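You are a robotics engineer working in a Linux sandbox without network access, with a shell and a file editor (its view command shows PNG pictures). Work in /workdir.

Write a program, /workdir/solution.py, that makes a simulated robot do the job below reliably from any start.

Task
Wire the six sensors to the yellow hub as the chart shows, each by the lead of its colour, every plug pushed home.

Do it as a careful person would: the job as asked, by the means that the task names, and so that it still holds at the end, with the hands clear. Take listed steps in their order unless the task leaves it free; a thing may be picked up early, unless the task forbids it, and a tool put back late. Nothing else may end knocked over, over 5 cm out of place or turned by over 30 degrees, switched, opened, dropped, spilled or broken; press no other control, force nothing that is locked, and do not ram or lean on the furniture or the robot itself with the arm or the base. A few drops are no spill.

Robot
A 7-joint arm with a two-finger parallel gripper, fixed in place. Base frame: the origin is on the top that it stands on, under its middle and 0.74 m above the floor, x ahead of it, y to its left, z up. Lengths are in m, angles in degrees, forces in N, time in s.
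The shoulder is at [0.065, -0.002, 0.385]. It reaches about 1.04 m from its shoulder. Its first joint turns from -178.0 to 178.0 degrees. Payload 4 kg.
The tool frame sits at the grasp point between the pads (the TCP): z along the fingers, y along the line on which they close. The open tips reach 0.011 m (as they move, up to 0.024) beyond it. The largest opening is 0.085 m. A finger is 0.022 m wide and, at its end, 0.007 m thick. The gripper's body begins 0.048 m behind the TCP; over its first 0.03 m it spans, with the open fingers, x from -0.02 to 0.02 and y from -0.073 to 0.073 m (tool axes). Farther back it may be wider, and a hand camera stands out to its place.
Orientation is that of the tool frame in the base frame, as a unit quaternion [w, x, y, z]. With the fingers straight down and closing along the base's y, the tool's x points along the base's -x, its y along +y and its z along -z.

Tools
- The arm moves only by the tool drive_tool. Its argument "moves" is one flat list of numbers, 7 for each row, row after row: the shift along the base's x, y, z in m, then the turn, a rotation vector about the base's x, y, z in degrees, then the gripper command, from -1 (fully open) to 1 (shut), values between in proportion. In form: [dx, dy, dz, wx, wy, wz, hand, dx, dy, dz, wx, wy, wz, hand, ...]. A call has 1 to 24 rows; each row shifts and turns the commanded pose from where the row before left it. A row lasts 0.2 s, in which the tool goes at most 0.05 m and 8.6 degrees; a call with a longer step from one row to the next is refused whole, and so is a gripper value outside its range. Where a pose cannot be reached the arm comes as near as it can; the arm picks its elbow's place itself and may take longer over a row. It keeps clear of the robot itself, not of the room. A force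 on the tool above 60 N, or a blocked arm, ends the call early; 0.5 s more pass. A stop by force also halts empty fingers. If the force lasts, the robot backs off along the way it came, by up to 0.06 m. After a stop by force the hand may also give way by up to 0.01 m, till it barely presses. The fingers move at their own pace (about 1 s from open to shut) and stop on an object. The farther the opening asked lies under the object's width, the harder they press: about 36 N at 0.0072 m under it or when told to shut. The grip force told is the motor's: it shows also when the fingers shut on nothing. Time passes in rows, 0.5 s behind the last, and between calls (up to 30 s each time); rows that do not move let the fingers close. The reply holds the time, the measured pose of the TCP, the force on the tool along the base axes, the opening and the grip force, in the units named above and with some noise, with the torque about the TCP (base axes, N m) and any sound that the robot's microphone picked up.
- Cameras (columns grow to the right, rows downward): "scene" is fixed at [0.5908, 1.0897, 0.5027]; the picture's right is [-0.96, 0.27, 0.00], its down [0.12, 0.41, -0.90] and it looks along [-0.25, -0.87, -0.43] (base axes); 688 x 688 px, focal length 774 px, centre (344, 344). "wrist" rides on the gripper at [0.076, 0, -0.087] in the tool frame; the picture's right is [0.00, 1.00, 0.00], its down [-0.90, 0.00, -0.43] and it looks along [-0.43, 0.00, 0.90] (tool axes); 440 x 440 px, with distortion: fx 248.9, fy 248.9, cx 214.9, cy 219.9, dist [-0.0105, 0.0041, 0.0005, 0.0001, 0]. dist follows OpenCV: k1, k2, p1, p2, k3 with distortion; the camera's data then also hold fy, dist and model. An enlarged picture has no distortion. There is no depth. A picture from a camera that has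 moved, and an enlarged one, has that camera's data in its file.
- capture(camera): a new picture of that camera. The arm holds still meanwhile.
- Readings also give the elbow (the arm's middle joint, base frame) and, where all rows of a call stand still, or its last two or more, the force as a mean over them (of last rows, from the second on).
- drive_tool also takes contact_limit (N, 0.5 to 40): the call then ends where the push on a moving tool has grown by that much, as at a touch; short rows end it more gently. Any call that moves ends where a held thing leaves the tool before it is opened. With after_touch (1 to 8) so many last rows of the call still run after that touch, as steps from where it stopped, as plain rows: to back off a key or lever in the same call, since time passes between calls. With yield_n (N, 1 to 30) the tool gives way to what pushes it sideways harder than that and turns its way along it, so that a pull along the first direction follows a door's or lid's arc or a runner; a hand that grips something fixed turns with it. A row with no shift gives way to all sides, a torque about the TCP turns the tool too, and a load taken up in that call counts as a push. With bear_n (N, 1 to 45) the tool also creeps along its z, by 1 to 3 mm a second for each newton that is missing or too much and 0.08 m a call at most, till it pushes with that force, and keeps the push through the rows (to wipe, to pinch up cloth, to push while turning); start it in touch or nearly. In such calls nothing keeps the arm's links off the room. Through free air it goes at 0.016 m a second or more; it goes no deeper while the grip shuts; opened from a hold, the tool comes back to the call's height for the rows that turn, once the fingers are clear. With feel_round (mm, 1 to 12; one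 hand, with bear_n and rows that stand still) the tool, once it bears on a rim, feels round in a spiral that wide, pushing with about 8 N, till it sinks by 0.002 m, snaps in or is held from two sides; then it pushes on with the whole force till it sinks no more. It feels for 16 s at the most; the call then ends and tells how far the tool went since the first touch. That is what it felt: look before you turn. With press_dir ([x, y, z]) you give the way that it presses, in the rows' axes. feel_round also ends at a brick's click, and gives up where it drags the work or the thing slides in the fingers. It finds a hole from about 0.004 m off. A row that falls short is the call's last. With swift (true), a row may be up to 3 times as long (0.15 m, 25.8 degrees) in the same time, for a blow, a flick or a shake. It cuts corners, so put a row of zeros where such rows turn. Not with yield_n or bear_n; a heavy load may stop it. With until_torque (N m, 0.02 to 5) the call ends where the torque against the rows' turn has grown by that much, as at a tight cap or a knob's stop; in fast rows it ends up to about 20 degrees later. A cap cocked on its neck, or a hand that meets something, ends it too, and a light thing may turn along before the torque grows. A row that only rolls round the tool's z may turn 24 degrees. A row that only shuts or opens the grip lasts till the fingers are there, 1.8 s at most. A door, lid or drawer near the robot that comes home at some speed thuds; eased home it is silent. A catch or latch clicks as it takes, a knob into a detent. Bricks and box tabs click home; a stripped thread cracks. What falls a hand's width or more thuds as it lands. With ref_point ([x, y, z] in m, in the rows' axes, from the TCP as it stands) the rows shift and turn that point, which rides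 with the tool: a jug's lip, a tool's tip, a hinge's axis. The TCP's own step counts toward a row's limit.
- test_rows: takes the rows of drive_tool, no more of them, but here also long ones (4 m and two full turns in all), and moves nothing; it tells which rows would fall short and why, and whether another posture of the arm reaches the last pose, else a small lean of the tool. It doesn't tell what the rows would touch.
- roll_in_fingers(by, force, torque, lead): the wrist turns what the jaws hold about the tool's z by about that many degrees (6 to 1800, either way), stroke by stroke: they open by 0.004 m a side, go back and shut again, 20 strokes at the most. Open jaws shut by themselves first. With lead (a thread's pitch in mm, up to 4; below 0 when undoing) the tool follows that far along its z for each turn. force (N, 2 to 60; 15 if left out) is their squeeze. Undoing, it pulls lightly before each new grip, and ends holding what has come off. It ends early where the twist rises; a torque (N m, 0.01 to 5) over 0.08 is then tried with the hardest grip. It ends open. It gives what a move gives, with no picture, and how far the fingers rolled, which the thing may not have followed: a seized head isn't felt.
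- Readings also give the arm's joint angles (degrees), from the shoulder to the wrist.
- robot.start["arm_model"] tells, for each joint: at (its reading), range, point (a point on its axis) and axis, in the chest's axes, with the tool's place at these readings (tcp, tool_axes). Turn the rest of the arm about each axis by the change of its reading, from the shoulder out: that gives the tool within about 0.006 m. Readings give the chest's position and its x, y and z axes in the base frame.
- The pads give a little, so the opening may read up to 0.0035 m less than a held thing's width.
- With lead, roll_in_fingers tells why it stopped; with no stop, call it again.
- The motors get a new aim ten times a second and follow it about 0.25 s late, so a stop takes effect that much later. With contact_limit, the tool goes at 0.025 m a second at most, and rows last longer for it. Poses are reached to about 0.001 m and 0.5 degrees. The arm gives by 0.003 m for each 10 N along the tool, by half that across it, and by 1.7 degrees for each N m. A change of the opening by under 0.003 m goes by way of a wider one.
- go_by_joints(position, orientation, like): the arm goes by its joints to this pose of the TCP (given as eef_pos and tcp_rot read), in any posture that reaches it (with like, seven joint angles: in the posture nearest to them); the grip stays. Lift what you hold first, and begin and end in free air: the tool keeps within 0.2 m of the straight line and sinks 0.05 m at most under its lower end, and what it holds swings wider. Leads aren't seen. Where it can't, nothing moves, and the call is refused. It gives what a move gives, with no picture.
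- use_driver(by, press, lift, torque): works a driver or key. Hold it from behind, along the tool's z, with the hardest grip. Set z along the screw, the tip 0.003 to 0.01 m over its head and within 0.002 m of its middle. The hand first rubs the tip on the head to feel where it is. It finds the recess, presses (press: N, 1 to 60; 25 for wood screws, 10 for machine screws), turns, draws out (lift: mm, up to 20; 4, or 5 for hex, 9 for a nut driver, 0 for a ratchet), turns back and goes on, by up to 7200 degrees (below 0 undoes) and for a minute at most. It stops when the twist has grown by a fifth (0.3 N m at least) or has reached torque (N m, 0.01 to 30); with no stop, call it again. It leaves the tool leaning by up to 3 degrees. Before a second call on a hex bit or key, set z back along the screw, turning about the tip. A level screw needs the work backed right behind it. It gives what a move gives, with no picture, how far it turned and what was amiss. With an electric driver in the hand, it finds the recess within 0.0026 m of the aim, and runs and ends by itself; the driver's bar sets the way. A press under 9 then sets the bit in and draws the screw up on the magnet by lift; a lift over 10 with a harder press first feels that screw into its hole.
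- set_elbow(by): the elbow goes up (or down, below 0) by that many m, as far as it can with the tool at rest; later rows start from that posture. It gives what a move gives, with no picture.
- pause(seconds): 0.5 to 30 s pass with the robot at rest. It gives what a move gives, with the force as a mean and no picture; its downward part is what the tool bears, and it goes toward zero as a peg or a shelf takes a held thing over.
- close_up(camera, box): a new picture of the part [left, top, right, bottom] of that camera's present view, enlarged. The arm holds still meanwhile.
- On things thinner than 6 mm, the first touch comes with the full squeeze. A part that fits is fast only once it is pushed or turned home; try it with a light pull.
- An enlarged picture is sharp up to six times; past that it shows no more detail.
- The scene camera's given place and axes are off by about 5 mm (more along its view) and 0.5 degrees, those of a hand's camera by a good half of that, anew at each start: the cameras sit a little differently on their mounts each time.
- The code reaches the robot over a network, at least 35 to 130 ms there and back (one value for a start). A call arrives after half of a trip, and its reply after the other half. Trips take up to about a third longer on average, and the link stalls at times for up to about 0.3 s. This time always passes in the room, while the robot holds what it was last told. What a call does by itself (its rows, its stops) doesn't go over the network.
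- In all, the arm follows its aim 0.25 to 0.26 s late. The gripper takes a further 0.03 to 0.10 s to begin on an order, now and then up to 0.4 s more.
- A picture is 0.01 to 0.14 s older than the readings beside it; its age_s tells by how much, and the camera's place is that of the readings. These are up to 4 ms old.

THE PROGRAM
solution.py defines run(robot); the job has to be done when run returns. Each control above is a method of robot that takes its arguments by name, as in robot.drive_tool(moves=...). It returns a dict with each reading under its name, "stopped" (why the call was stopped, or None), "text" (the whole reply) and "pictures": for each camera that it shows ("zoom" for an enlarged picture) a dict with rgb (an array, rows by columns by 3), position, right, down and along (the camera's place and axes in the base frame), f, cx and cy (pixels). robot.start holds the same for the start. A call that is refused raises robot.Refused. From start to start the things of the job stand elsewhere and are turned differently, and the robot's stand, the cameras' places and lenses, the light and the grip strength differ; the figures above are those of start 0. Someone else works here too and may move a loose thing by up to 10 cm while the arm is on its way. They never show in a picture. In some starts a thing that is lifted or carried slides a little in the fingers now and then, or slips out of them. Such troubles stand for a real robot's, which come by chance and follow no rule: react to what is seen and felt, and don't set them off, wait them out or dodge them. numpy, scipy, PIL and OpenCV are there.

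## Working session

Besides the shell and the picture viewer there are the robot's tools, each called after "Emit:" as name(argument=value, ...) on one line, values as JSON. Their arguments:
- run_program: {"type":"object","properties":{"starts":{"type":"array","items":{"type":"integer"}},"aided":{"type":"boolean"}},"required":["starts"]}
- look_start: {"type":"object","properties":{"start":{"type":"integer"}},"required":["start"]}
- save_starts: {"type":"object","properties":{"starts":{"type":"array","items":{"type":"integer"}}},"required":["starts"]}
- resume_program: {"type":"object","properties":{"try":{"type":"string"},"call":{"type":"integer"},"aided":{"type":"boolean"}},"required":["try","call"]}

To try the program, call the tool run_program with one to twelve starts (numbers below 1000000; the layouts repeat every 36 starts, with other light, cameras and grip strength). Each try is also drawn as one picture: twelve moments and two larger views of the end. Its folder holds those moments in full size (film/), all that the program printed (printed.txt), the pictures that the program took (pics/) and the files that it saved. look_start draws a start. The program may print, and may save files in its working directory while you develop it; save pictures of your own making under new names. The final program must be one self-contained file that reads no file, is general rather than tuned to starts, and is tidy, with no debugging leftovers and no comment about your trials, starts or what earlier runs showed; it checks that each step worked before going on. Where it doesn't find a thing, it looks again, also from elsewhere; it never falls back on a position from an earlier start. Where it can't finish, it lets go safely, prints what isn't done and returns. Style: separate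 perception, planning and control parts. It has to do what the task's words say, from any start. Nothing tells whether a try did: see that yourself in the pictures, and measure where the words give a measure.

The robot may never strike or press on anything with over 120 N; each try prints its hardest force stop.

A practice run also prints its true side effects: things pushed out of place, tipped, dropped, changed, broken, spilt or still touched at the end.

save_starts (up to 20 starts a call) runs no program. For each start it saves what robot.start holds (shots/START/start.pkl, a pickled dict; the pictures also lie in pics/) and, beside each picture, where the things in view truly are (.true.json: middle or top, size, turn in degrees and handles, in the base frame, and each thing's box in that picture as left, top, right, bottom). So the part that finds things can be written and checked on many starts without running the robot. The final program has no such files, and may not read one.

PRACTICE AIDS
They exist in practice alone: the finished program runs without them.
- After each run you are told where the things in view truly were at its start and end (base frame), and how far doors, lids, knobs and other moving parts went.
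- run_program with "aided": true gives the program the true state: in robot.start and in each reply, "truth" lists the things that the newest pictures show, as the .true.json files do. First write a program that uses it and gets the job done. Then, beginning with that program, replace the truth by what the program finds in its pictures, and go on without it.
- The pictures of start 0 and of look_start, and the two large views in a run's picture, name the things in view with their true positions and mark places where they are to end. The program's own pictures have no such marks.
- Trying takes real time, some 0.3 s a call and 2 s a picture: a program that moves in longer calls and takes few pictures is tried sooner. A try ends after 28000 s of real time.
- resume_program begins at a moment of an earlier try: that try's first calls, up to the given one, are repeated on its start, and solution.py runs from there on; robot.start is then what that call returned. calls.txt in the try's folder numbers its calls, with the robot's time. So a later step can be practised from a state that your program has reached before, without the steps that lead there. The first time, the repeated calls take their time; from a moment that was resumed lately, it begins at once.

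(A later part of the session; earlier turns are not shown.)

```bash
cd /workdir && cat src/e_plan.py src/f_moves.py
```

```text
# ---------------------------------------------------------------------------
# Planning: reach and poses
# ---------------------------------------------------------------------------
def wrist_distance(pose):
    return float(np.linalg.norm(pose.position - pose.axes[:, 2] * WRIST_TO_TCP - SHOULDER))


def looking_pose(camera, target, yaw, off_axis=0.0):
    """The pose that sees the target `off_axis` degrees below the picture's middle.

    The camera gives way towards or from the shoulder as far as the arm's reach demands.
    """
    camera = np.array(camera, float)
    for _ in range(20):
        x, y, z = unit(target - camera) @ Pose(camera, yaw).axes
        pose = Pose(camera, yaw, np.degrees(np.arcsin(-x)) - CAMERA_TILT - off_axis, np.degrees(np.arctan2(-y, z)))
        pose = pose.moved(-pose.axes @ CAMERA_AT)
        distance = wrist_distance(pose)
        excess = distance - np.clip(distance, WRIST_RANGE[0] + 0.02, WRIST_RANGE[1] - 0.01)
        if abs(excess) < 0.002:
            break
        camera -= 0.4 * excess * heading(bearing(camera - SHOULDER))
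    return pose


def survey_poses(rail):
    """Four poses high above the bench; every part of it is in view from two of them at least."""
    cameras = ((-0.15, 0.09, 0.46), (0.12, 0.08, 0.46), (0.12, 0.26, 0.44), (-0.15, 0.28, 0.46))
    return [looking_pose(rail.to_base(camera), rail.to_base([0.8 * camera[0], 0.14, 0.0]), rail.yaw + 90, -13)
            for camera in cameras]


def chart_looks(rail):
    """Poses that see the chart behind the hub."""
    return [looking_pose(rail.to_base(camera), rail.to_base([0.0, -0.15, 0.16]), rail.yaw + 90, -16)
            for camera in ((-0.03, 0.12, 0.40), (-0.08, 0.16, 0.38), (0.0, 0.08, 0.46))]


def search_poses():
    """Poses that look over the bench all round the robot."""
    return [looking_pose(0.36 * heading(azimuth) + 0.52 * UP, 0.50 * heading(azimuth), azimuth + 90, -12)
            for azimuth in (60, 20, -20, -60, -100, 100, 140)]


def socket_looks(rail):
    """Poses that see the sockets with the tool turned and leaning in different ways."""
    looks = [((0.0, 0.15, 0.28), 0.0, 0, 0), ((0.06, 0.15, 0.18), 0.19, 40, -10),
             ((0.0, 0.19, 0.17), 0.0, 0, -14), ((-0.04, 0.15, 0.18), -0.17, -40, -10)]
    return [looking_pose(rail.to_base(camera), rail.to_base([u, 0.0, SOCKET_Z]), rail.yaw + 90 + skew, off_axis)
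            for camera, u, skew, off_axis in looks]


def wrist_turn(pose):
    """The last joint's angle at this pose, with the elbow straight up."""
    return wrapped(pose.yaw - bearing(pose.position - SHOULDER) - 15) + 15


def reachable(pose):
    return WRIST_RANGE[0] <= wrist_distance(pose) <= WRIST_RANGE[1] and abs(wrist_turn(pose)) <= WRIST_TURN


def within_reach(pose):
    """The pose, shifted towards or from the shoulder if it is near the limits of the arm's reach."""
    for _ in range(4):
        distance = wrist_distance(pose)
        excess = distance - np.clip(distance, WRIST_RANGE[0] + 0.005, WRIST_RANGE[1] - 0.005)
        pose = pose.moved(-excess * heading(bearing(pose.position - SHOULDER)))
    return pose


def poses_between(start, end, step, angle):
    """Poses up to `end` in steps of at most that size; long ways curve round the shoulder."""
    def coordinates(pose):
        arm = pose.position - SHOULDER
        return np.array([np.hypot(*arm[:2]), bearing(arm), pose.position[2], wrist_turn(pose), pose.pitch, pose.roll])

    def pose_at(values):
        radius, azimuth, z, twist, pitch, roll = values
        return Pose(SHOULDER + radius * heading(azimuth), azimuth + twist, pitch, roll).at_height(z)

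    first, last = coordinates(start), coordinates(end)
    shift = end.position - start.position
    arc = np.radians(abs(last[1] - first[1])) * max(first[0], last[0])
    length = np.linalg.norm([last[0] - first[0], arc, shift[2]])
    swing = abs(last[1] + last[3] - first[1] - first[3]) + np.hypot(*(last - first)[4:])
    count = int(max(1, np.ceil(length / step), np.ceil(swing / angle)))
    shares = np.arange(1, count + 1) / count
    poses = [pose_at(first + share * (last - first)) for share in shares]
    if length < 0.06:
        poses = [replace(pose, position=start.position + share * shift) for pose, share in zip(poses, shares)]
    return poses


# ---------------------------------------------------------------------------
# Planning: room for the hand
# ---------------------------------------------------------------------------
RELEASE_OPENING = 0.023


@lru_cache(maxsize=None)
def hand_points(opening):
    """Points on the outside of the gripper, its camera and its counterweight, in the tool frame."""
    half = opening / 2
    z, x, y = np.array([(-0.068, 0.014, 0.062 + 0.3 * half), (-0.030, 0.014, half + 0.033),
                        (-0.021, 0.014, half + 0.028), (-0.013, 0.011, half + 0.016), (0.008, 0.011, half + 0.013),
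                        (FINGER_REACH, FINGER_HALF_WIDTH, half + FINGER_THICKNESS)]).T
    fingers = [(across * np.interp(level, z, x), side * np.interp(level, z, y), level)
               for level in np.linspace(z[0], z[-1], 20) for across in (-1, 0, 1) for side in (-1, 1)]
    links = product((-0.02, 0.02), (-half - 0.012, 0.0, half + 0.012), np.linspace(-0.06, -0.016, 5))
    body = [radius * heading(angle) + level * UP for angle in range(0, 360, 30)
            for radius, level in ((0.036, -0.068), (0.039, -0.10), (0.047, -0.15), (0.047, -0.22))]
    boxes = (((0.062, 0.098), (-0.013, 0.013), (-0.112, -0.082)), ((-0.060, -0.038), (-0.022, 0.022), (-0.113, -0.078)))
    return np.vstack([fingers, list(links), body, *map(box_corners, boxes)])


def box_distance(points, box):
    low, high = np.array(box).T
    return np.linalg.norm(np.maximum(0, np.maximum(low - points, points - high)), axis=-1)


class Bench:
    """The result of a survey, and what it leaves room for."""

    def __init__(self, rail, wiring, leads):
        self.rail, self.wiring, self.leads = rail, wiring, leads
        self.plugs = [(plug, socket) for lead in leads for plug, socket in zip(lead.ends, lead.sockets)]
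        parts = [(lead.colour, lead.cable, CABLE_RADIUS) for lead in leads]
        for plug, _ in self.plugs:
            parts += [(plug.colour, plug.back(np.linspace(0.016, 0.038, 6)), PLUG_RADIUS),
                      (plug.colour, plug.back(np.array([0.003, 0.008, 0.044, 0.049])), 0.0045)]
        self.points = np.vstack([points for _, points, _ in parts])
        self.colours = np.concatenate([[colour] * len(points) for colour, points, _ in parts])
        self.radii = np.concatenate([[radius] * len(points) for _, points, radius in parts])

    def depth_short(self, plug):
        """How far a plug in a socket is from being home."""
        return self.rail.to_rail(plug.tip)[1] + HOME_DEPTH

    def hand_gap(self, pose, opening, own=None):
        """The distance from the hand to the nearest fixed thing or plug in a socket, other than `own`."""
        points = pose.position + hand_points(opening) @ pose.axes.T
        local = self.rail.to_rail(points)
        gaps = [box_distance(points, STAND_BOX) - 0.008, box_distance(local, RAIL_BOX)]
        gaps += [box_distance(local, box) for box in BEYOND_BOXES]
        for _, socket in self.plugs:
            if socket and socket != own:
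                axis = ((SOCKET_U[socket],) * 2, (0.0, 0.036), (SOCKET_Z,) * 2)
                gaps.append(box_distance(local, axis) - PLUG_RADIUS)
        return np.min(gaps)

    def fits(self, pose, opening, own=None):
        return reachable(pose) and self.hand_gap(pose, opening, own) > 0.002

    def fingers_free(self, pose, opening, colour):
        """Whether nothing but the lead to be gripped lies under or between the fingers."""
        x, y, z = ((self.points - pose.position) @ pose.axes).T
        gripped = (self.colours == colour) & (np.abs(y) < 0.008)
        return not np.any(~gripped & (np.abs(x) < FINGER_HALF_WIDTH + self.radii) & (z - self.radii < FINGER_REACH)
                          & (np.abs(y) < opening / 2 + FINGER_THICKNESS + self.radii + 0.0005))

    def awkwardness(self, colour, middles, ways):
        """For each place and direction of a plug, how hard it would be to grip there (0 if easy)."""
        u, v, _ = self.rail.to_rail(middles).T
        radius = np.linalg.norm((middles - SHOULDER)[:, :2], axis=1)
        rail_gap = np.hypot(np.maximum(np.abs(u) - RAIL_BOX[0][1], 0) * 2, np.maximum(v, 0))
        others = cKDTree(np.vstack([self.points[self.colours != colour, :2], [9.0, 9.0]]))
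        crowd = np.min([others.query((middles + along * ways)[:, :2])[0] for along in (-0.012, 0, 0.012, 0.028)], axis=0)
        excesses = [(0.035 + 0.045 * np.abs(ways @ self.rail.axes[:, 0]) - rail_gap) / 0.02, (0.030 - crowd) / 0.012,
                    (radius - 0.73) / 0.05, (0.27 - radius) / 0.04, (v - 0.26) / 0.015, (u - 0.36) / 0.02,
                    (0.10 - box_distance(middles, STAND_BOX)) / 0.03, (0.01 - v) / 0.02]
        for _, socket in self.plugs:
            if socket:
                excesses.append((0.055 - np.hypot(u - SOCKET_U[socket], np.maximum(v - 0.04, 0))) / 0.02)
        return np.maximum(excesses, 0).sum(0)


# ---------------------------------------------------------------------------
# Planning: grips
# ---------------------------------------------------------------------------
@dataclass
class Grip:
    """A way to take hold of a lead at `spot`, where it has this radius and runs along `way`."""
    spot: np.ndarray
    way: np.ndarray
    radius: float
    pose: Pose
    opening: float
    cost: float


def grip_styles(spot, way, radius):
    """Tool poses that pinch the lead at the spot, each with its cost, the best first.

    The tool may lean along the lead for reach, lean sideways to clear the rail, have its camera on
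    either side, and stay above cables that lie on the bench; all that costs depth of bite.
    """
    on_plug = radius > CABLE_RADIUS
    leans, rolls = ((0, 8, 15, 21), (0, 7, -7, 13, -13, 18, -18)) if on_plug else ((0, 6), (0, 6, -6))
    floors = (0.0006, 0.0052) if on_plug else (0.0,)
    styles = []
    for flipped, lean, roll, floor in product((False, True), leans, rolls, floors):
        pitch, bank = np.radians([lean, abs(roll)])
        drop = FINGER_HALF_WIDTH * np.sin(pitch) * np.cos(bank) + (radius + FINGER_THICKNESS) * np.sin(bank)
        bite = min((spot[2] - floor - drop) / (np.cos(pitch) * np.cos(bank)), 0.007)
        if bite >= (0.002 if on_plug else 0.0012):
            centre = spot + way * (0.0002 * lean if on_plug else 0.0)
            pose = Pose(centre, bearing(-way) + 180 * flipped, -lean if flipped else lean, roll)
            cost = 2 * ((0.007 - bite) / 0.0047) ** 2 + 0.02 * (lean + abs(roll)) + 0.4 * flipped
            styles.append((cost, pose.drawn_back(FINGER_REACH - bite)))
    return sorted(styles, key=lambda style: style[0])


def grips_at(bench, colour, spot, way, radius, own=None):
    """The grips at this spot for which the arm has reach and the hand has room, the best first."""
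    for cost, pose in grip_styles(spot, way, radius):
        if not (reachable(pose) and reachable(pose.drawn_back(0.03))):
            continue
        for gap in (0.006, 0.0035):
            opening = 2 * (radius + gap)
            if (bench.fingers_free(pose, opening, colour) and bench.fits(pose, opening, own)
                    and bench.hand_gap(pose.drawn_back(0.03), opening, own) > 0.002):
                yield Grip(spot, way, radius, pose, opening, cost + 50 * (0.006 - gap))
                break


def settled(plug):
    """The plug, put level on the bench if that is where it seems to lie."""
    if plug.middle[2] > PLUG_RADIUS + 0.002 or abs(plug.way[2]) > 0.2:
        return plug
    way = heading(bearing(plug.way))
    return replace(plug, tip=plug.middle * [1, 1, 0] + PLUG_RADIUS * UP + GRIP_BACK * way, way=way)


def socket_pose(bench, hold, socket, roll):
    """The tool pose in which the held plug (given in the tool frame) is home in the socket."""
    flipped = hold.way[0] > 0
    pose = Pose(np.zeros(3), bench.rail.yaw + 90 + 180 * flipped, np.degrees(np.arctan(-hold.way[2] / hold.way[0])), roll)
    return pose.moved(home_plug(hold.colour, bench.rail, socket).tip - pose.axes @ hold.tip)


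def socket_roll(bench, hold, socket):
    """The least roll about the plug's axis at which the socket is in reach, or None."""
    for roll in sorted(range(-36, 37, 4), key=abs):
        home = socket_pose(bench, hold, socket, roll)
        before = home.moved(bench.rail.outward * 0.025)
        if all(map(reachable, (before, before.moved(0.06 * UP)))) and bench.fits(home, RELEASE_OPENING, socket):
            return roll
    return None


def swing_between(start, end):
    """How far the tool turns about the vertical on its way between the poses."""
    return (wrist_turn(end) + bearing(end.position - SHOULDER)) - (wrist_turn(start) + bearing(start.position - SHOULDER))


# ---------------------------------------------------------------------------
# Planning: the next step
# ---------------------------------------------------------------------------
@dataclass
class Step:
    """connect: put the plug in the socket.  shift: lift the lead to `goal`.  rake: press on it and draw it there."""
    kind: str
    plug: Plug
    grip: Grip
    goal: Pose
    cost: float
    socket: str = None
    in_socket: bool = False


def connect_step(bench, plug, socket, in_socket=False):
    """The best way to bring this plug home in the socket, or None."""
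    plug, best = settled(plug), None
    for grip in grips_at(bench, plug.colour, plug.middle, plug.way, PLUG_RADIUS, socket if in_socket else None):
        if best and grip.cost > best.cost:
            break
        hold = plug.in_tool(grip.pose)
        roll = grip.pose.roll if in_socket else socket_roll(bench, hold, socket)
        if roll is not None:
            goal = socket_pose(bench, hold, socket, roll)
            cost = grip.cost + 0.01 * abs(roll) + 0.03 * max(0, abs(goal.pitch) - 12)
            if abs(swing_between(grip.pose, goal)) < 185 and (not best or cost < best.cost):
                best = Step("connect", plug, grip, goal, cost, socket, in_socket)
    return best


def loop_cost(bench, lead):
    """How much the lead, once plugged in at both ends, would bar the way to other leads' loose plugs."""
    first, second = (SOCKET_U[socket] for socket in bench.wiring[lead.colour])
    depth, t = 0.26 - 0.46 * abs(first - second), np.linspace(0, 1, 40)
    loop = np.column_stack([first + (second - first) * t * t * (3 - 2 * t), 0.043 + depth * 3 * t * (1 - t)])
    cost = 0.0
    for plug, socket in bench.plugs:
        if not socket and plug.colour != lead.colour:
            place = bench.rail.to_rail(plug.middle)[:2]
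            cost += np.clip((0.045 - np.linalg.norm(loop - place, axis=1).min()) / 0.02, 0, 1)
            cost += min(first, second) - 0.06 < place[0] < max(first, second) + 0.06 and place[1] < 0.085
    return cost


def trailing_cost(bench, lead, end, socket):
    """How badly the lead's other end would come to lie if this end went into the socket first."""
    plug, other = lead.ends[end], lead.ends[1 - end]
    other_socket = next(name for name in bench.wiring[lead.colour] if name != socket)
    crossed = ((other.middle - plug.middle) @ bench.rail.axes[:, 0]) * (SOCKET_U[other_socket] - SOCKET_U[socket]) < 0
    pivot = bench.rail.socket(socket) * [1, 1, 0] + 0.085 * bench.rail.outward
    way, distance = heading(bearing(other.middle - pivot)), np.linalg.norm(other.middle - pivot)
    pushed = max(0.0, 0.31 - distance)
    place = pivot + way * (0.31 - 0.3 * pushed)
    return 6 * crossed + 25 * pushed + 0.4 * min(bench.awkwardness(lead.colour, place[None], way[None])[0], 5)


def connect_steps(bench, lead):
    for end, (plug, stuck_in) in enumerate(zip(lead.ends, lead.sockets)):
        if stuck_in or not plug.seen:
            continue
        for socket in bench.wiring[lead.colour]:
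            if socket not in lead.sockets:
                step = connect_step(bench, plug, socket)
                if step:
                    yield replace(step, cost=step.cost + (0 if any(lead.sockets) else trailing_cost(bench, lead, end, socket)))


def handles(lead, end):
    """Spots by which this end can be moved: distance from its plug's middle, spot, way towards the tip, radius."""
    plug, other, path = lead.ends[end], lead.ends[1 - end], lead.path_from(end)
    offset = PLUG_LENGTH - GRIP_BACK
    if plug.seen:
        yield 0.0, settled(plug).middle, settled(plug).way, PLUG_RADIUS
    for index in range(4, len(path) - 8):
        if index % (2 if index < 18 else 6) == 0 and np.linalg.norm(lead.cable - path[index], axis=1).min() < 0.004:
            spot = path[index] if path[index, 2] > 0.005 else path[index] * [1, 1, 0] + CABLE_RADIUS * UP
            yield offset + index * PATH_STEP, spot, heading(bearing(path[index - 2] - path[index + 2])), CABLE_RADIUS
    if other.seen and not lead.sockets[1 - end]:
        yield 2 * offset + CABLE_LENGTH, settled(other).middle, -settled(other).way, PLUG_RADIUS


def shift_options(lead, end, distance, spot, way):
    """Moves of a handle (shift, turn), each with the plug's expected middle and direction after it."""
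    plug, path = lead.ends[end], lead.path_from(end)
    options = []
    if distance < 0.11:
        for spin in (0, 30, -30, 60, -60):
            lever, new_way = turn([0, 0, spin]) @ (plug.middle - spot), turn([0, 0, spin]) @ plug.way
            options += [(length * heading(angle), spin, spot + length * heading(angle) + lever, new_way)
                        for length in (0.025, 0.05, 0.08, 0.12) for angle in range(0, 360, 30)]
    for length in (0.05, 0.08, 0.12):
        index = int((length - PLUG_LENGTH + GRIP_BACK) / PATH_STEP)
        if length < distance and index + 3 < len(path):
            options.append((-length * heading(bearing(way)), 0, path[index], heading(bearing(path[index - 3] - path[index + 3]))))
    return options


def slack_cost(bench, lead, end, distance, spot, shifts):
    """What shifts of a handle cost by pulling at the lead's other end or pushing it about."""
    anchor = lead.ends[1 - end].back(PLUG_LENGTH)
    spans = np.linalg.norm(spot + shifts - anchor, axis=1)
    rest = CABLE_LENGTH + PLUG_LENGTH - GRIP_BACK - distance
    if lead.sockets[1 - end]:
        return np.where(spans > max(rest - 0.04, np.linalg.norm(spot - anchor) - 0.01), np.inf, 0.0)
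    moved = np.abs(spans - np.linalg.norm(spot - anchor)) if rest > 0 else np.linalg.norm(shifts, axis=1)
    ways = np.tile(lead.ends[1 - end].way, (len(shifts), 1))
    places = lead.ends[1 - end].middle + (ways * (ways * shifts).sum(1, keepdims=True) if rest > 0 else shifts)
    before = bench.awkwardness(lead.colour, lead.ends[1 - end].middle[None], ways[:1])
    return 3 * moved + 0.4 * np.maximum(bench.awkwardness(lead.colour, places, ways) - before, 0)


def shift_steps(bench, lead, end):
    """Ways to lift the lead by some handle and lay it down so that this end's plug can be gripped."""
    plug = lead.ends[end]
    for distance, spot, way, radius in handles(lead, end):
        options = shift_options(lead, end, distance, spot, way)
        outward = way if distance < CABLE_LENGTH else -way
        grips = list(islice(grips_at(bench, lead.colour, spot, outward, radius), 3)) if options else []
        if not grips:
            continue
        shifts, spins, middles, ways = map(np.array, zip(*options))
        costs = (bench.awkwardness(lead.colour, middles, ways) + slack_cost(bench, lead, end, distance, spot, shifts)
                 + 4 * np.linalg.norm(shifts, axis=1) + np.abs(spins) / 120 + 6 * min(distance, 0.1)
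                 + np.maximum(bench.rail.to_rail(spot + shifts)[:, 1] - 0.26, 0) / 0.01
                 + 3 * (np.linalg.norm((middles - plug.middle)[:, :2], axis=1) < 0.02))
        for choice, grip in product(np.argsort(costs)[:25], grips):
            target = (spot + shifts[choice]) * [1, 1, 0] + UP * max(radius + 0.002, min(spot[2], 0.012))
            goal = replace(grip.pose, yaw=grip.pose.yaw + spins[choice],
                           position=target + turn([0, 0, spins[choice]]) @ (grip.pose.position - spot))
            if np.isfinite(costs[choice]) and abs(swing_between(grip.pose, goal)) < 90 and bench.fits(goal, grip.opening):
                yield Step("shift", plug, grip, goal, 2.5 + 0.4 * grip.cost + costs[choice])
                break


def rake_steps(bench, lead, end):
    """Ways to draw this end away from the rail with the shut fingers, where there is no room to grip it."""
    plug, rail = lead.ends[end], bench.rail
    for distance, spot, way, radius in handles(lead, end):
        v = rail.to_rail(spot)[1]
        if distance > 0.13 or not 0.012 < v < 0.07 or spot[2] > 0.015 or abs(way @ rail.outward) > 0.7:
            continue
        tip = spot + rail.outward * (max(0.0235, v - radius - 0.014) - v) + radius * UP
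        for roll in (0, 10, -10, 20, -20):
            pose = Pose(tip, rail.yaw + 90, 0.0, roll).drawn_back(FINGER_REACH)
            goals = [pose.moved(rail.outward * (target - v)) for target in (0.075, 0.09, 0.105)]
            if bench.fits(pose, 0.0) and bench.fits(goals[-1], 0.0):
                shifts = np.array([goal.position - pose.position for goal in goals])
                costs = bench.awkwardness(lead.colour, plug.middle + shifts, np.tile(plug.way, (3, 1)))
                cost = 4 + 0.5 * costs.min() + 10 * abs(distance - 0.04) + 40 * max(0, 0.025 - v) + 0.02 * abs(roll)
                yield Step("rake", plug, Grip(spot, way, radius, pose, 0.0, 0.0), goals[int(costs.argmin())], cost)
                break


def lead_cost(bench, lead):
    """Half-wired leads come first, then those near the rail, which later loops would bury."""
    if any(lead.sockets):
        return -3.0
    return 16 * min(bench.rail.to_rail(plug.middle)[1] for plug in lead.ends) + 2 * loop_cost(bench, lead)


def plan_steps(bench, tried):
    """All useful next steps, the best first; one like those in `tried` costs more."""
    steps = []
    for lead in bench.leads:
        if not lead.ends or all(lead.sockets):
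            continue
        own = list(connect_steps(bench, lead))
        if min((step.cost + repeat_cost(step, tried) for step in own), default=np.inf) > 2.5:
            for end, plug in enumerate(lead.ends):
                if not lead.sockets[end]:
                    awkward = bench.awkwardness(lead.colour, plug.middle[None], plug.way[None])[0]
                    moves = [*shift_steps(bench, lead, end), *rake_steps(bench, lead, end)]
                    easy = plug.seen and awkward < 0.5 and any(step.plug.tip @ plug.way > plug.tip @ plug.way - 0.01 for step in own)
                    own += [replace(step, cost=step.cost + 3 * easy) for step in moves]
        steps += [replace(step, cost=step.cost + lead_cost(bench, lead) + repeat_cost(step, tried)) for step in own]
    return sorted(steps, key=lambda step: step.cost)


def repeat_cost(step, tried):
    return sum(1.0 + 2.0 * (np.linalg.norm(step.grip.spot - earlier.grip.spot) < 0.012) for earlier in tried
               if (earlier.kind, earlier.plug.colour) == (step.kind, step.plug.colour)
               and np.linalg.norm(step.plug.middle - earlier.plug.middle) < 0.03)
```

```bash
cd /workdir && cat src/g_arm.py dev/exp2.py dev/load.py dev/plot.py build.sh
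```

```text
# ---------------------------------------------------------------------------
# Control: the arm
# ---------------------------------------------------------------------------
def grip_command(opening):
    return float(np.clip(1 - 2 * opening / FULL_OPENING, -1, 1))


class Arm:
    """Moves the tool, and keeps the commanded pose (`aim`) beside the measured one (`pose`)."""

    def __init__(self, robot):
        self.robot = robot
        self.camera_error = np.zeros(6)
        self.opening = FULL_OPENING
        self.sounds = ""
        self.note(robot.start)
        self.aim = self.pose

    def note(self, reply):
        w, x, y, z = reply["tcp_rot"]
        self.pose = Pose.of(reply["eef_pos"], Rotation.from_quat([x, y, z, w]).as_matrix())
        self.force = np.array(reply.get("mean force", reply["force"]), float)
        self.width = reply["width"]
        self.joints = reply["joint angles"]
        self.sounds += " " + str(reply.get("heard", ""))
        self.reply = reply

    def go(self, *poses, step=0.045, angle=8.0, rest=0, **options):
        """Moves through the poses and rests for so many rows; returns False if a stop cut it short."""
        rows, last, command = [], self.aim, grip_command(self.opening)
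        for goal in poses:
            for pose in poses_between(last, goal, step, angle):
                spin = Rotation.from_matrix(pose.axes @ last.axes.T).as_rotvec(degrees=True)
                rows.append([*map(float, pose.position - last.position), *map(float, spin), command])
                last = pose
        rows += [[0.0] * 6 + [command]] * rest
        for first in range(0, len(rows), 24):
            reply = self.robot.drive_tool(moves=sum(rows[first:first + 24], []), **options)
            self.note(reply)
            if reply["stopped"]:
                print("stopped:", reply["stopped"])
                self.aim = self.pose
                return False
        self.aim = last
        return True

    def set_opening(self, opening):
        self.opening = opening
        self.go(self.aim)

    def settle(self, pose, tolerance=0.0006, tries=5):
        """Nudges the tool, free in the air, until it is measured at the pose."""
        for _ in range(tries):
            miss = pose.position - self.pose.position
            if np.linalg.norm(miss) < tolerance:
                break
            self.go(self.aim.moved(0.8 * miss))
        self.aim = replace(self.aim, position=self.pose.position.copy())

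    def swing_to(self, pose):
        """Goes by the joints into the posture with the elbow up and the last joint free to turn."""
        x, y, z, w = Rotation.from_matrix(pose.axes).as_quat()
        like = [bearing(pose.position - SHOULDER), 25, 0, 70, 0, 85, wrist_turn(pose)]
        self.note(self.robot.go_by_joints(position=[float(value) for value in pose.position],
                                          orientation=[float(value) for value in (w, x, y, z)],
                                          like=[float(value) for value in like]))
        self.aim = self.pose

    def look(self, box=None):
        """A view from the hand camera, enlarged to the box if one is given."""
        if box is None:
            return View(self.robot.capture(camera="wrist")["pictures"]["wrist"], self.camera_error)
        return View(self.robot.close_up(camera="wrist", box=box)["pictures"]["zoom"], self.camera_error)


def run(robot):
    import pickle
    arm=Arm(robot)
    rail=find_rail(View(robot.start['pictures']['scene']))
    arm.go(arm.aim.at_height(0.42))
    p=survey_poses(rail)[0]
    arm.swing_to(p)
    arm.go(p,rest=1)
    v=arm.look()
    rail=find_rail(v) or rail
    out={'first':v.picture}
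    pics=[]
    for p in socket_looks(rail):
        ok=arm.go(p,rest=1)
        pics.append(arm.look().picture)
    rail,arm.camera_error,ok=calibrate(pics,rail)
    out['rail']=(rail.x,rail.y,rail.yaw); out['err']=arm.camera_error
    p=looking_pose(rail.to_base([-0.03,0.10,0.42]),rail.to_base([0,-0.15,0.16]),rail.yaw+90,-10)
    ok=arm.go(p,rest=1); print(ok,arm.joints)
    out['chart']=arm.look().picture
    out['survey']=[]
    for p in survey_poses(rail):
        ok=arm.go(p,rest=1); print(ok,arm.joints)
        v=arm.look()
        out['survey'].append([arm.look(v.box_round(rail.to_base(box_corners(((a,b),(0,0.32),(0,0)))))).picture for a,b in((-0.44,0.04),(-0.02,0.46))])
    pickle.dump(out,open('data.pkl','wb'))
import glob,pickle,json,sys,time
for f in sorted(glob.glob('/workdir/src/*.py')): exec(compile(open(f).read(),f,'exec'))
def shot(s): return pickle.load(open(f'/workdir/shots/{s}/start.pkl','rb'))
def truth(s):
    T=json.load(open(f'/workdir/shots/{s}/pics/000_scene.true.json'))['things']+json.load(open(f'/workdir/shots/{s}/pics/000_wrist.true.json'))['things']
    return list({(t['name'],tuple(t['centre'])):t for t in T}.values())
def loadpic(f):
    d=json.load(open(f[:-4]+'.json')); d={k:(np.array(v) if isinstance(v,list) else v) for k,v in d.items()}
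    d['rgb']=cv2.imread(f)[:,:,::-1].copy(); return d
def sheet(ims,cols,out='/workdir/v/a.jpg'):
    h=max(i.shape[0] for i in ims); w=max(i.shape[1] for i in ims)
    ims=[np.pad(i,((0,h-i.shape[0]),(0,w-i.shape[1]),(0,0))) for i in ims]
    while len(ims)%cols: ims.append(np.zeros_like(ims[0]))
    cv2.imwrite(out,np.vstack([np.hstack(ims[i:i+cols]) for i in range(0,len(ims),cols)])[:,:,::-1])
RGB={'yellow':(220,190,0),'green':(0,170,0),'purple':(160,40,220),'orange':(255,130,0),'blue':(30,80,255),'red':(255,0,0)}
def plot_leads(leads,rail,text=''):
    im=np.full((430,990,3),255,np.uint8)
    px=lambda P:[(int(x[0]*1000+500),int(375-x[1]*1000)) for x in rail.to_rail(np.array(P).reshape(-1,3))]
    cv2.rectangle(im,(195,375),(805,425),(200,200,200),-1)
    for k,u in SOCKET_U.items(): cv2.putText(im,k,(int(u*1000+495),392),0,0.45,(0,0,0))
    cv2.polylines(im,[np.array(px(box_corners(STAND_BOX)[[0,2,6,4]]))],True,(120,120,120))
    for L in leads:
        for q,P in zip(px(L.cable),L.cable): cv2.circle(im,q,1 if P[2]<0.012 else 2,RGB[L.colour],-1)
        if len(L.path)>1: cv2.polylines(im,[np.array(px(L.path))],False,(60,60,60))
        for p,s in zip(L.ends,L.sockets):
            a,b,c=px([p.tip,p.back(0.023),p.back(0.048)])
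            cv2.line(im,b,c,RGB[L.colour],13 if p.seen else 5); cv2.line(im,a,b,(90,90,90),6)
            cv2.putText(im,f'{p.misfit*1000:.1f} z{p.middle[2]*1000:.0f} t{np.degrees(p.way[2]):.0f}' if not s else f'{(rail.to_rail(p.tip)[1]+HOME_DEPTH)*1000:.1f}',(c[0]-15,c[1]-11),0,0.38,(0,0,0))
    cv2.putText(im,text,(5,14),0,0.45,(0,0,0)); cv2.rectangle(im,(0,0),(989,429),(0,0,0))
    return im
def say(x,rail):
    g=x.grip; mm=lambda p:tuple(int(round(a*1000)) for a in rail.to_rail(p))
    return f"{x.kind} {x.plug.colour} plug{mm(x.plug.middle)[:2]} spot{mm(g.spot)} y{wrapped(g.pose.yaw-rail.yaw):.0f} p{g.pose.pitch:.0f} r{g.pose.roll:.0f} z{g.pose.position[2]*1000:.1f} o{g.opening*1000:.0f} -> {x.socket or mm(x.goal.position)[:2]} y{wrapped(x.goal.yaw-rail.yaw):.0f} r{x.goal.roll:.0f} cost {x.cost:.1f}"
#!/bin/bash
# build.sh [tail.py]
cd /workdir; cat src/*.py $1 > solution.py; python3 -c "import ast;ast.parse(open('solution.py').read())"
```

View /workdir/start0/pics/000_scene.png

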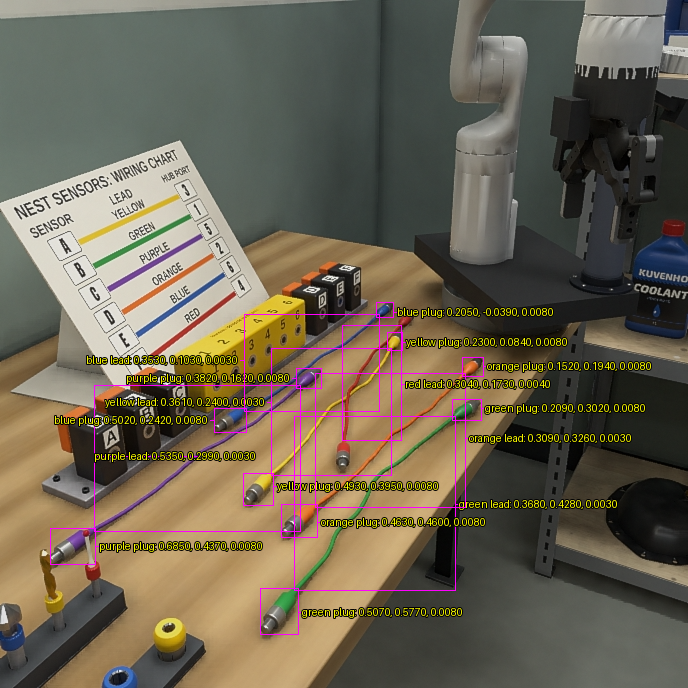

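```bash
cd /workdir && cat src/c_chart.py | cut -c1-200; ls runs; ls runs/008_start0; cat runs/008_start0/calls.txt | cut -c1-200| head -50; ls dev
```

```text
# ---------------------------------------------------------------------------
# Perception: the chart
# ---------------------------------------------------------------------------
TYPEFACE = """
.####.  #####.  .####.  #####.  #####.  #####.  ..##..  .####.  .####.  ..###.  ######  .####.
.####.  ##.###  ######  ######  #####.  #####.  .###..  ######  ######  ..###.  ######  ######
.####.  ##..##  ##..##  ##..##  ##....  ##....  .###..  ##..##  ##..##  .####.  ##....  ##..##
.####.  ##..##  ##..##  ##..##  ##....  ##....  ..##..  ##..##  ....##  .####.  ##....  ##....
.####.  #####.  ##....  ##..##  ##....  ####..  ..##..  ....##  ...###  .#.##.  ######  ##....
.#..#.  #####.  ##....  ##..##  #####.  #####.  ..##..  ...##.  ..###.  ##.##.  ##.###  ######
##..##  ##..##  ##....  ##..##  ####..  ##....  ..##..  ..###.  ....##  ##.##.  ....##  ##..##
##..##  ##..##  ##..##  ##..##  ##....  ##....  ..##..  ..##..  ....##  ##.##.  ....##  ##..##
######  ##..##  ##..##  ##..##  ##....  ##....  ..##..  .##...  ##..##  ######  ##..##  ##..##
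######  ##..##  ##..##  ##..##  ##....  ##....  ..##..  ###...  ##..##  ######  ##..##  ##..##
##..##  ######  ######  ######  #####.  ##....  ..##..  ######  ######  ...##.  ######  ######
##..##  #####.  .####.  #####.  #####.  ##....  ..##..  ######  .####.  ...##.  .####.  .####.
"""


def chart_bars(rgb, gains):
    """The two ends of each coloured bar on the white chart, by colour; the sensor's end comes first."""
    lit = cv2.GaussianBlur(rgb.astype(np.float32), (0, 0), 0.7) * np.float32(gains)
    labels, brightness = colour_labels(lit), lit.sum(-1)
    white = (labels < 0) & (np.abs(lit[..., 2] / np.maximum(brightness, 1e-3) - 1 / 3) < 0.05) & (brightness > 0.9)
    bars = {}
    for index, colour in enumerate(COLOURS):
        pieces, count = ndimage.label(labels == index)
        longest = 0.15 * len(rgb)
        for piece in np.flatnonzero(np.bincount(pieces.ravel())[1:] > 100) + 1:
            mask = np.uint8(pieces == piece)
            pixels = np.argwhere(mask)[:, ::-1]
            _, spread, axes = np.linalg.svd(pixels - pixels.mean(0), full_matrices=False)
            along = (pixels - pixels.mean(0)) @ (axes[0] * np.sign(axes[0, 0]))
            around = cv2.dilate(mask, square(9)) > cv2.dilate(mask, square(5))
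            if np.ptp(along) > longest and spread[1] < 0.12 * spread[0] and white[around].mean() > 0.5:
                longest = np.ptp(along)
                bars[colour] = pixels.mean(0) + np.outer([along.max(), along.min()], axes[0] * np.sign(axes[0, 0]))
    return bars


def drawn_glyph(character):
    """The character, dark on white, in the size that it has on the flattened chart."""
    rows = [line.split()[(SENSORS + PORTS).index(character)] for line in TYPEFACE.strip().splitlines()]
    ink = cv2.resize(np.float32([[dot == "#" for dot in row] for row in rows]), (16, 36), interpolation=cv2.INTER_AREA)
    return 1 - cv2.GaussianBlur(np.pad(ink, 4), (0, 0), 1.5)


def read_column(patches, characters):
    """Gives each patch one of the characters, each character once; None if they are not clear."""
    glyphs = [drawn_glyph(character) for character in characters]
    likeness = np.array([[cv2.matchTemplate(patch, glyph, cv2.TM_CCOEFF_NORMED).max() for glyph in glyphs]
                         for patch in patches])
    rows, columns = optimize.linear_sum_assignment(-likeness)
    return [characters[column] for column in columns] if likeness[rows, columns].min() > 0.6 else None


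def read_chart(view, gains):
    """The sensor and the hub port for each colour, or None.  The hand camera sees the chart upside down."""
    bars = chart_bars(view.rgb, gains)
    if len(bars) < len(COLOURS):
        return None
    colours = sorted(bars, key=lambda colour: -bars[colour][:, 1].mean())
    pitch, left, length = 64, 110, 390
    flat_ends = np.float32([(x, pitch * (row + 1)) for row in range(len(bars)) for x in (left, left + length)])
    to_flat, _ = cv2.findHomography(np.float32([bars[colour] for colour in colours]).reshape(-1, 2), flat_ends)
    flat = cv2.warpPerspective(np.float32(view.rgb.mean(-1)), to_flat, (2 * left + length, pitch * 7), flags=cv2.INTER_CUBIC)
    columns = [read_column([flat[pitch * row + 30:pitch * row + 88, x - 24:x + 24] for row in range(len(bars))], names)
               for x, names in ((left - 41, SENSORS), (left + length + 41, PORTS))]
    return dict(zip(colours, zip(*columns))) if all(columns) else None


003_start3
004_start3
005_start3
006_start3
007_start0
007_start1
007_start12
007_start14
007_start15
007_start17
007_start19
007_start24
007_start29
007_start33
007_start4
007_start7
008_start0
008_start15
008_start18
008_start29
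008_start34
calls.txt
data.pkl
film
film.png
pics
printed.txt
solution.py
1 1.2 s drive_tool
2 3.9 s go_by_joints
3 4.9 s drive_tool
4 4.9 s capture
5 7.1 s drive_tool
6 7.1 s capture
7 10.1 s drive_tool
8 10.2 s capture
9 12.2 s drive_tool
10 12.2 s capture
11 14.2 s drive_tool
12 14.2 s capture
13 17.1 s drive_tool
14 17.1 s capture
15 19.1 s drive_tool
16 19.1 s capture
17 19.1 s close_up
18 19.2 s close_up
19 20.9 s drive_tool
20 21.0 s capture
21 21.0 s close_up
22 21.1 s close_up
23 22.7 s drive_tool
24 22.7 s capture
25 22.8 s close_up
26 22.8 s close_up
cal.pkl
exp1.py
exp2.py
geo0.py
lib0.py
load.py
mont.py
plot.py
rails.pkl
rails2.pkl
```

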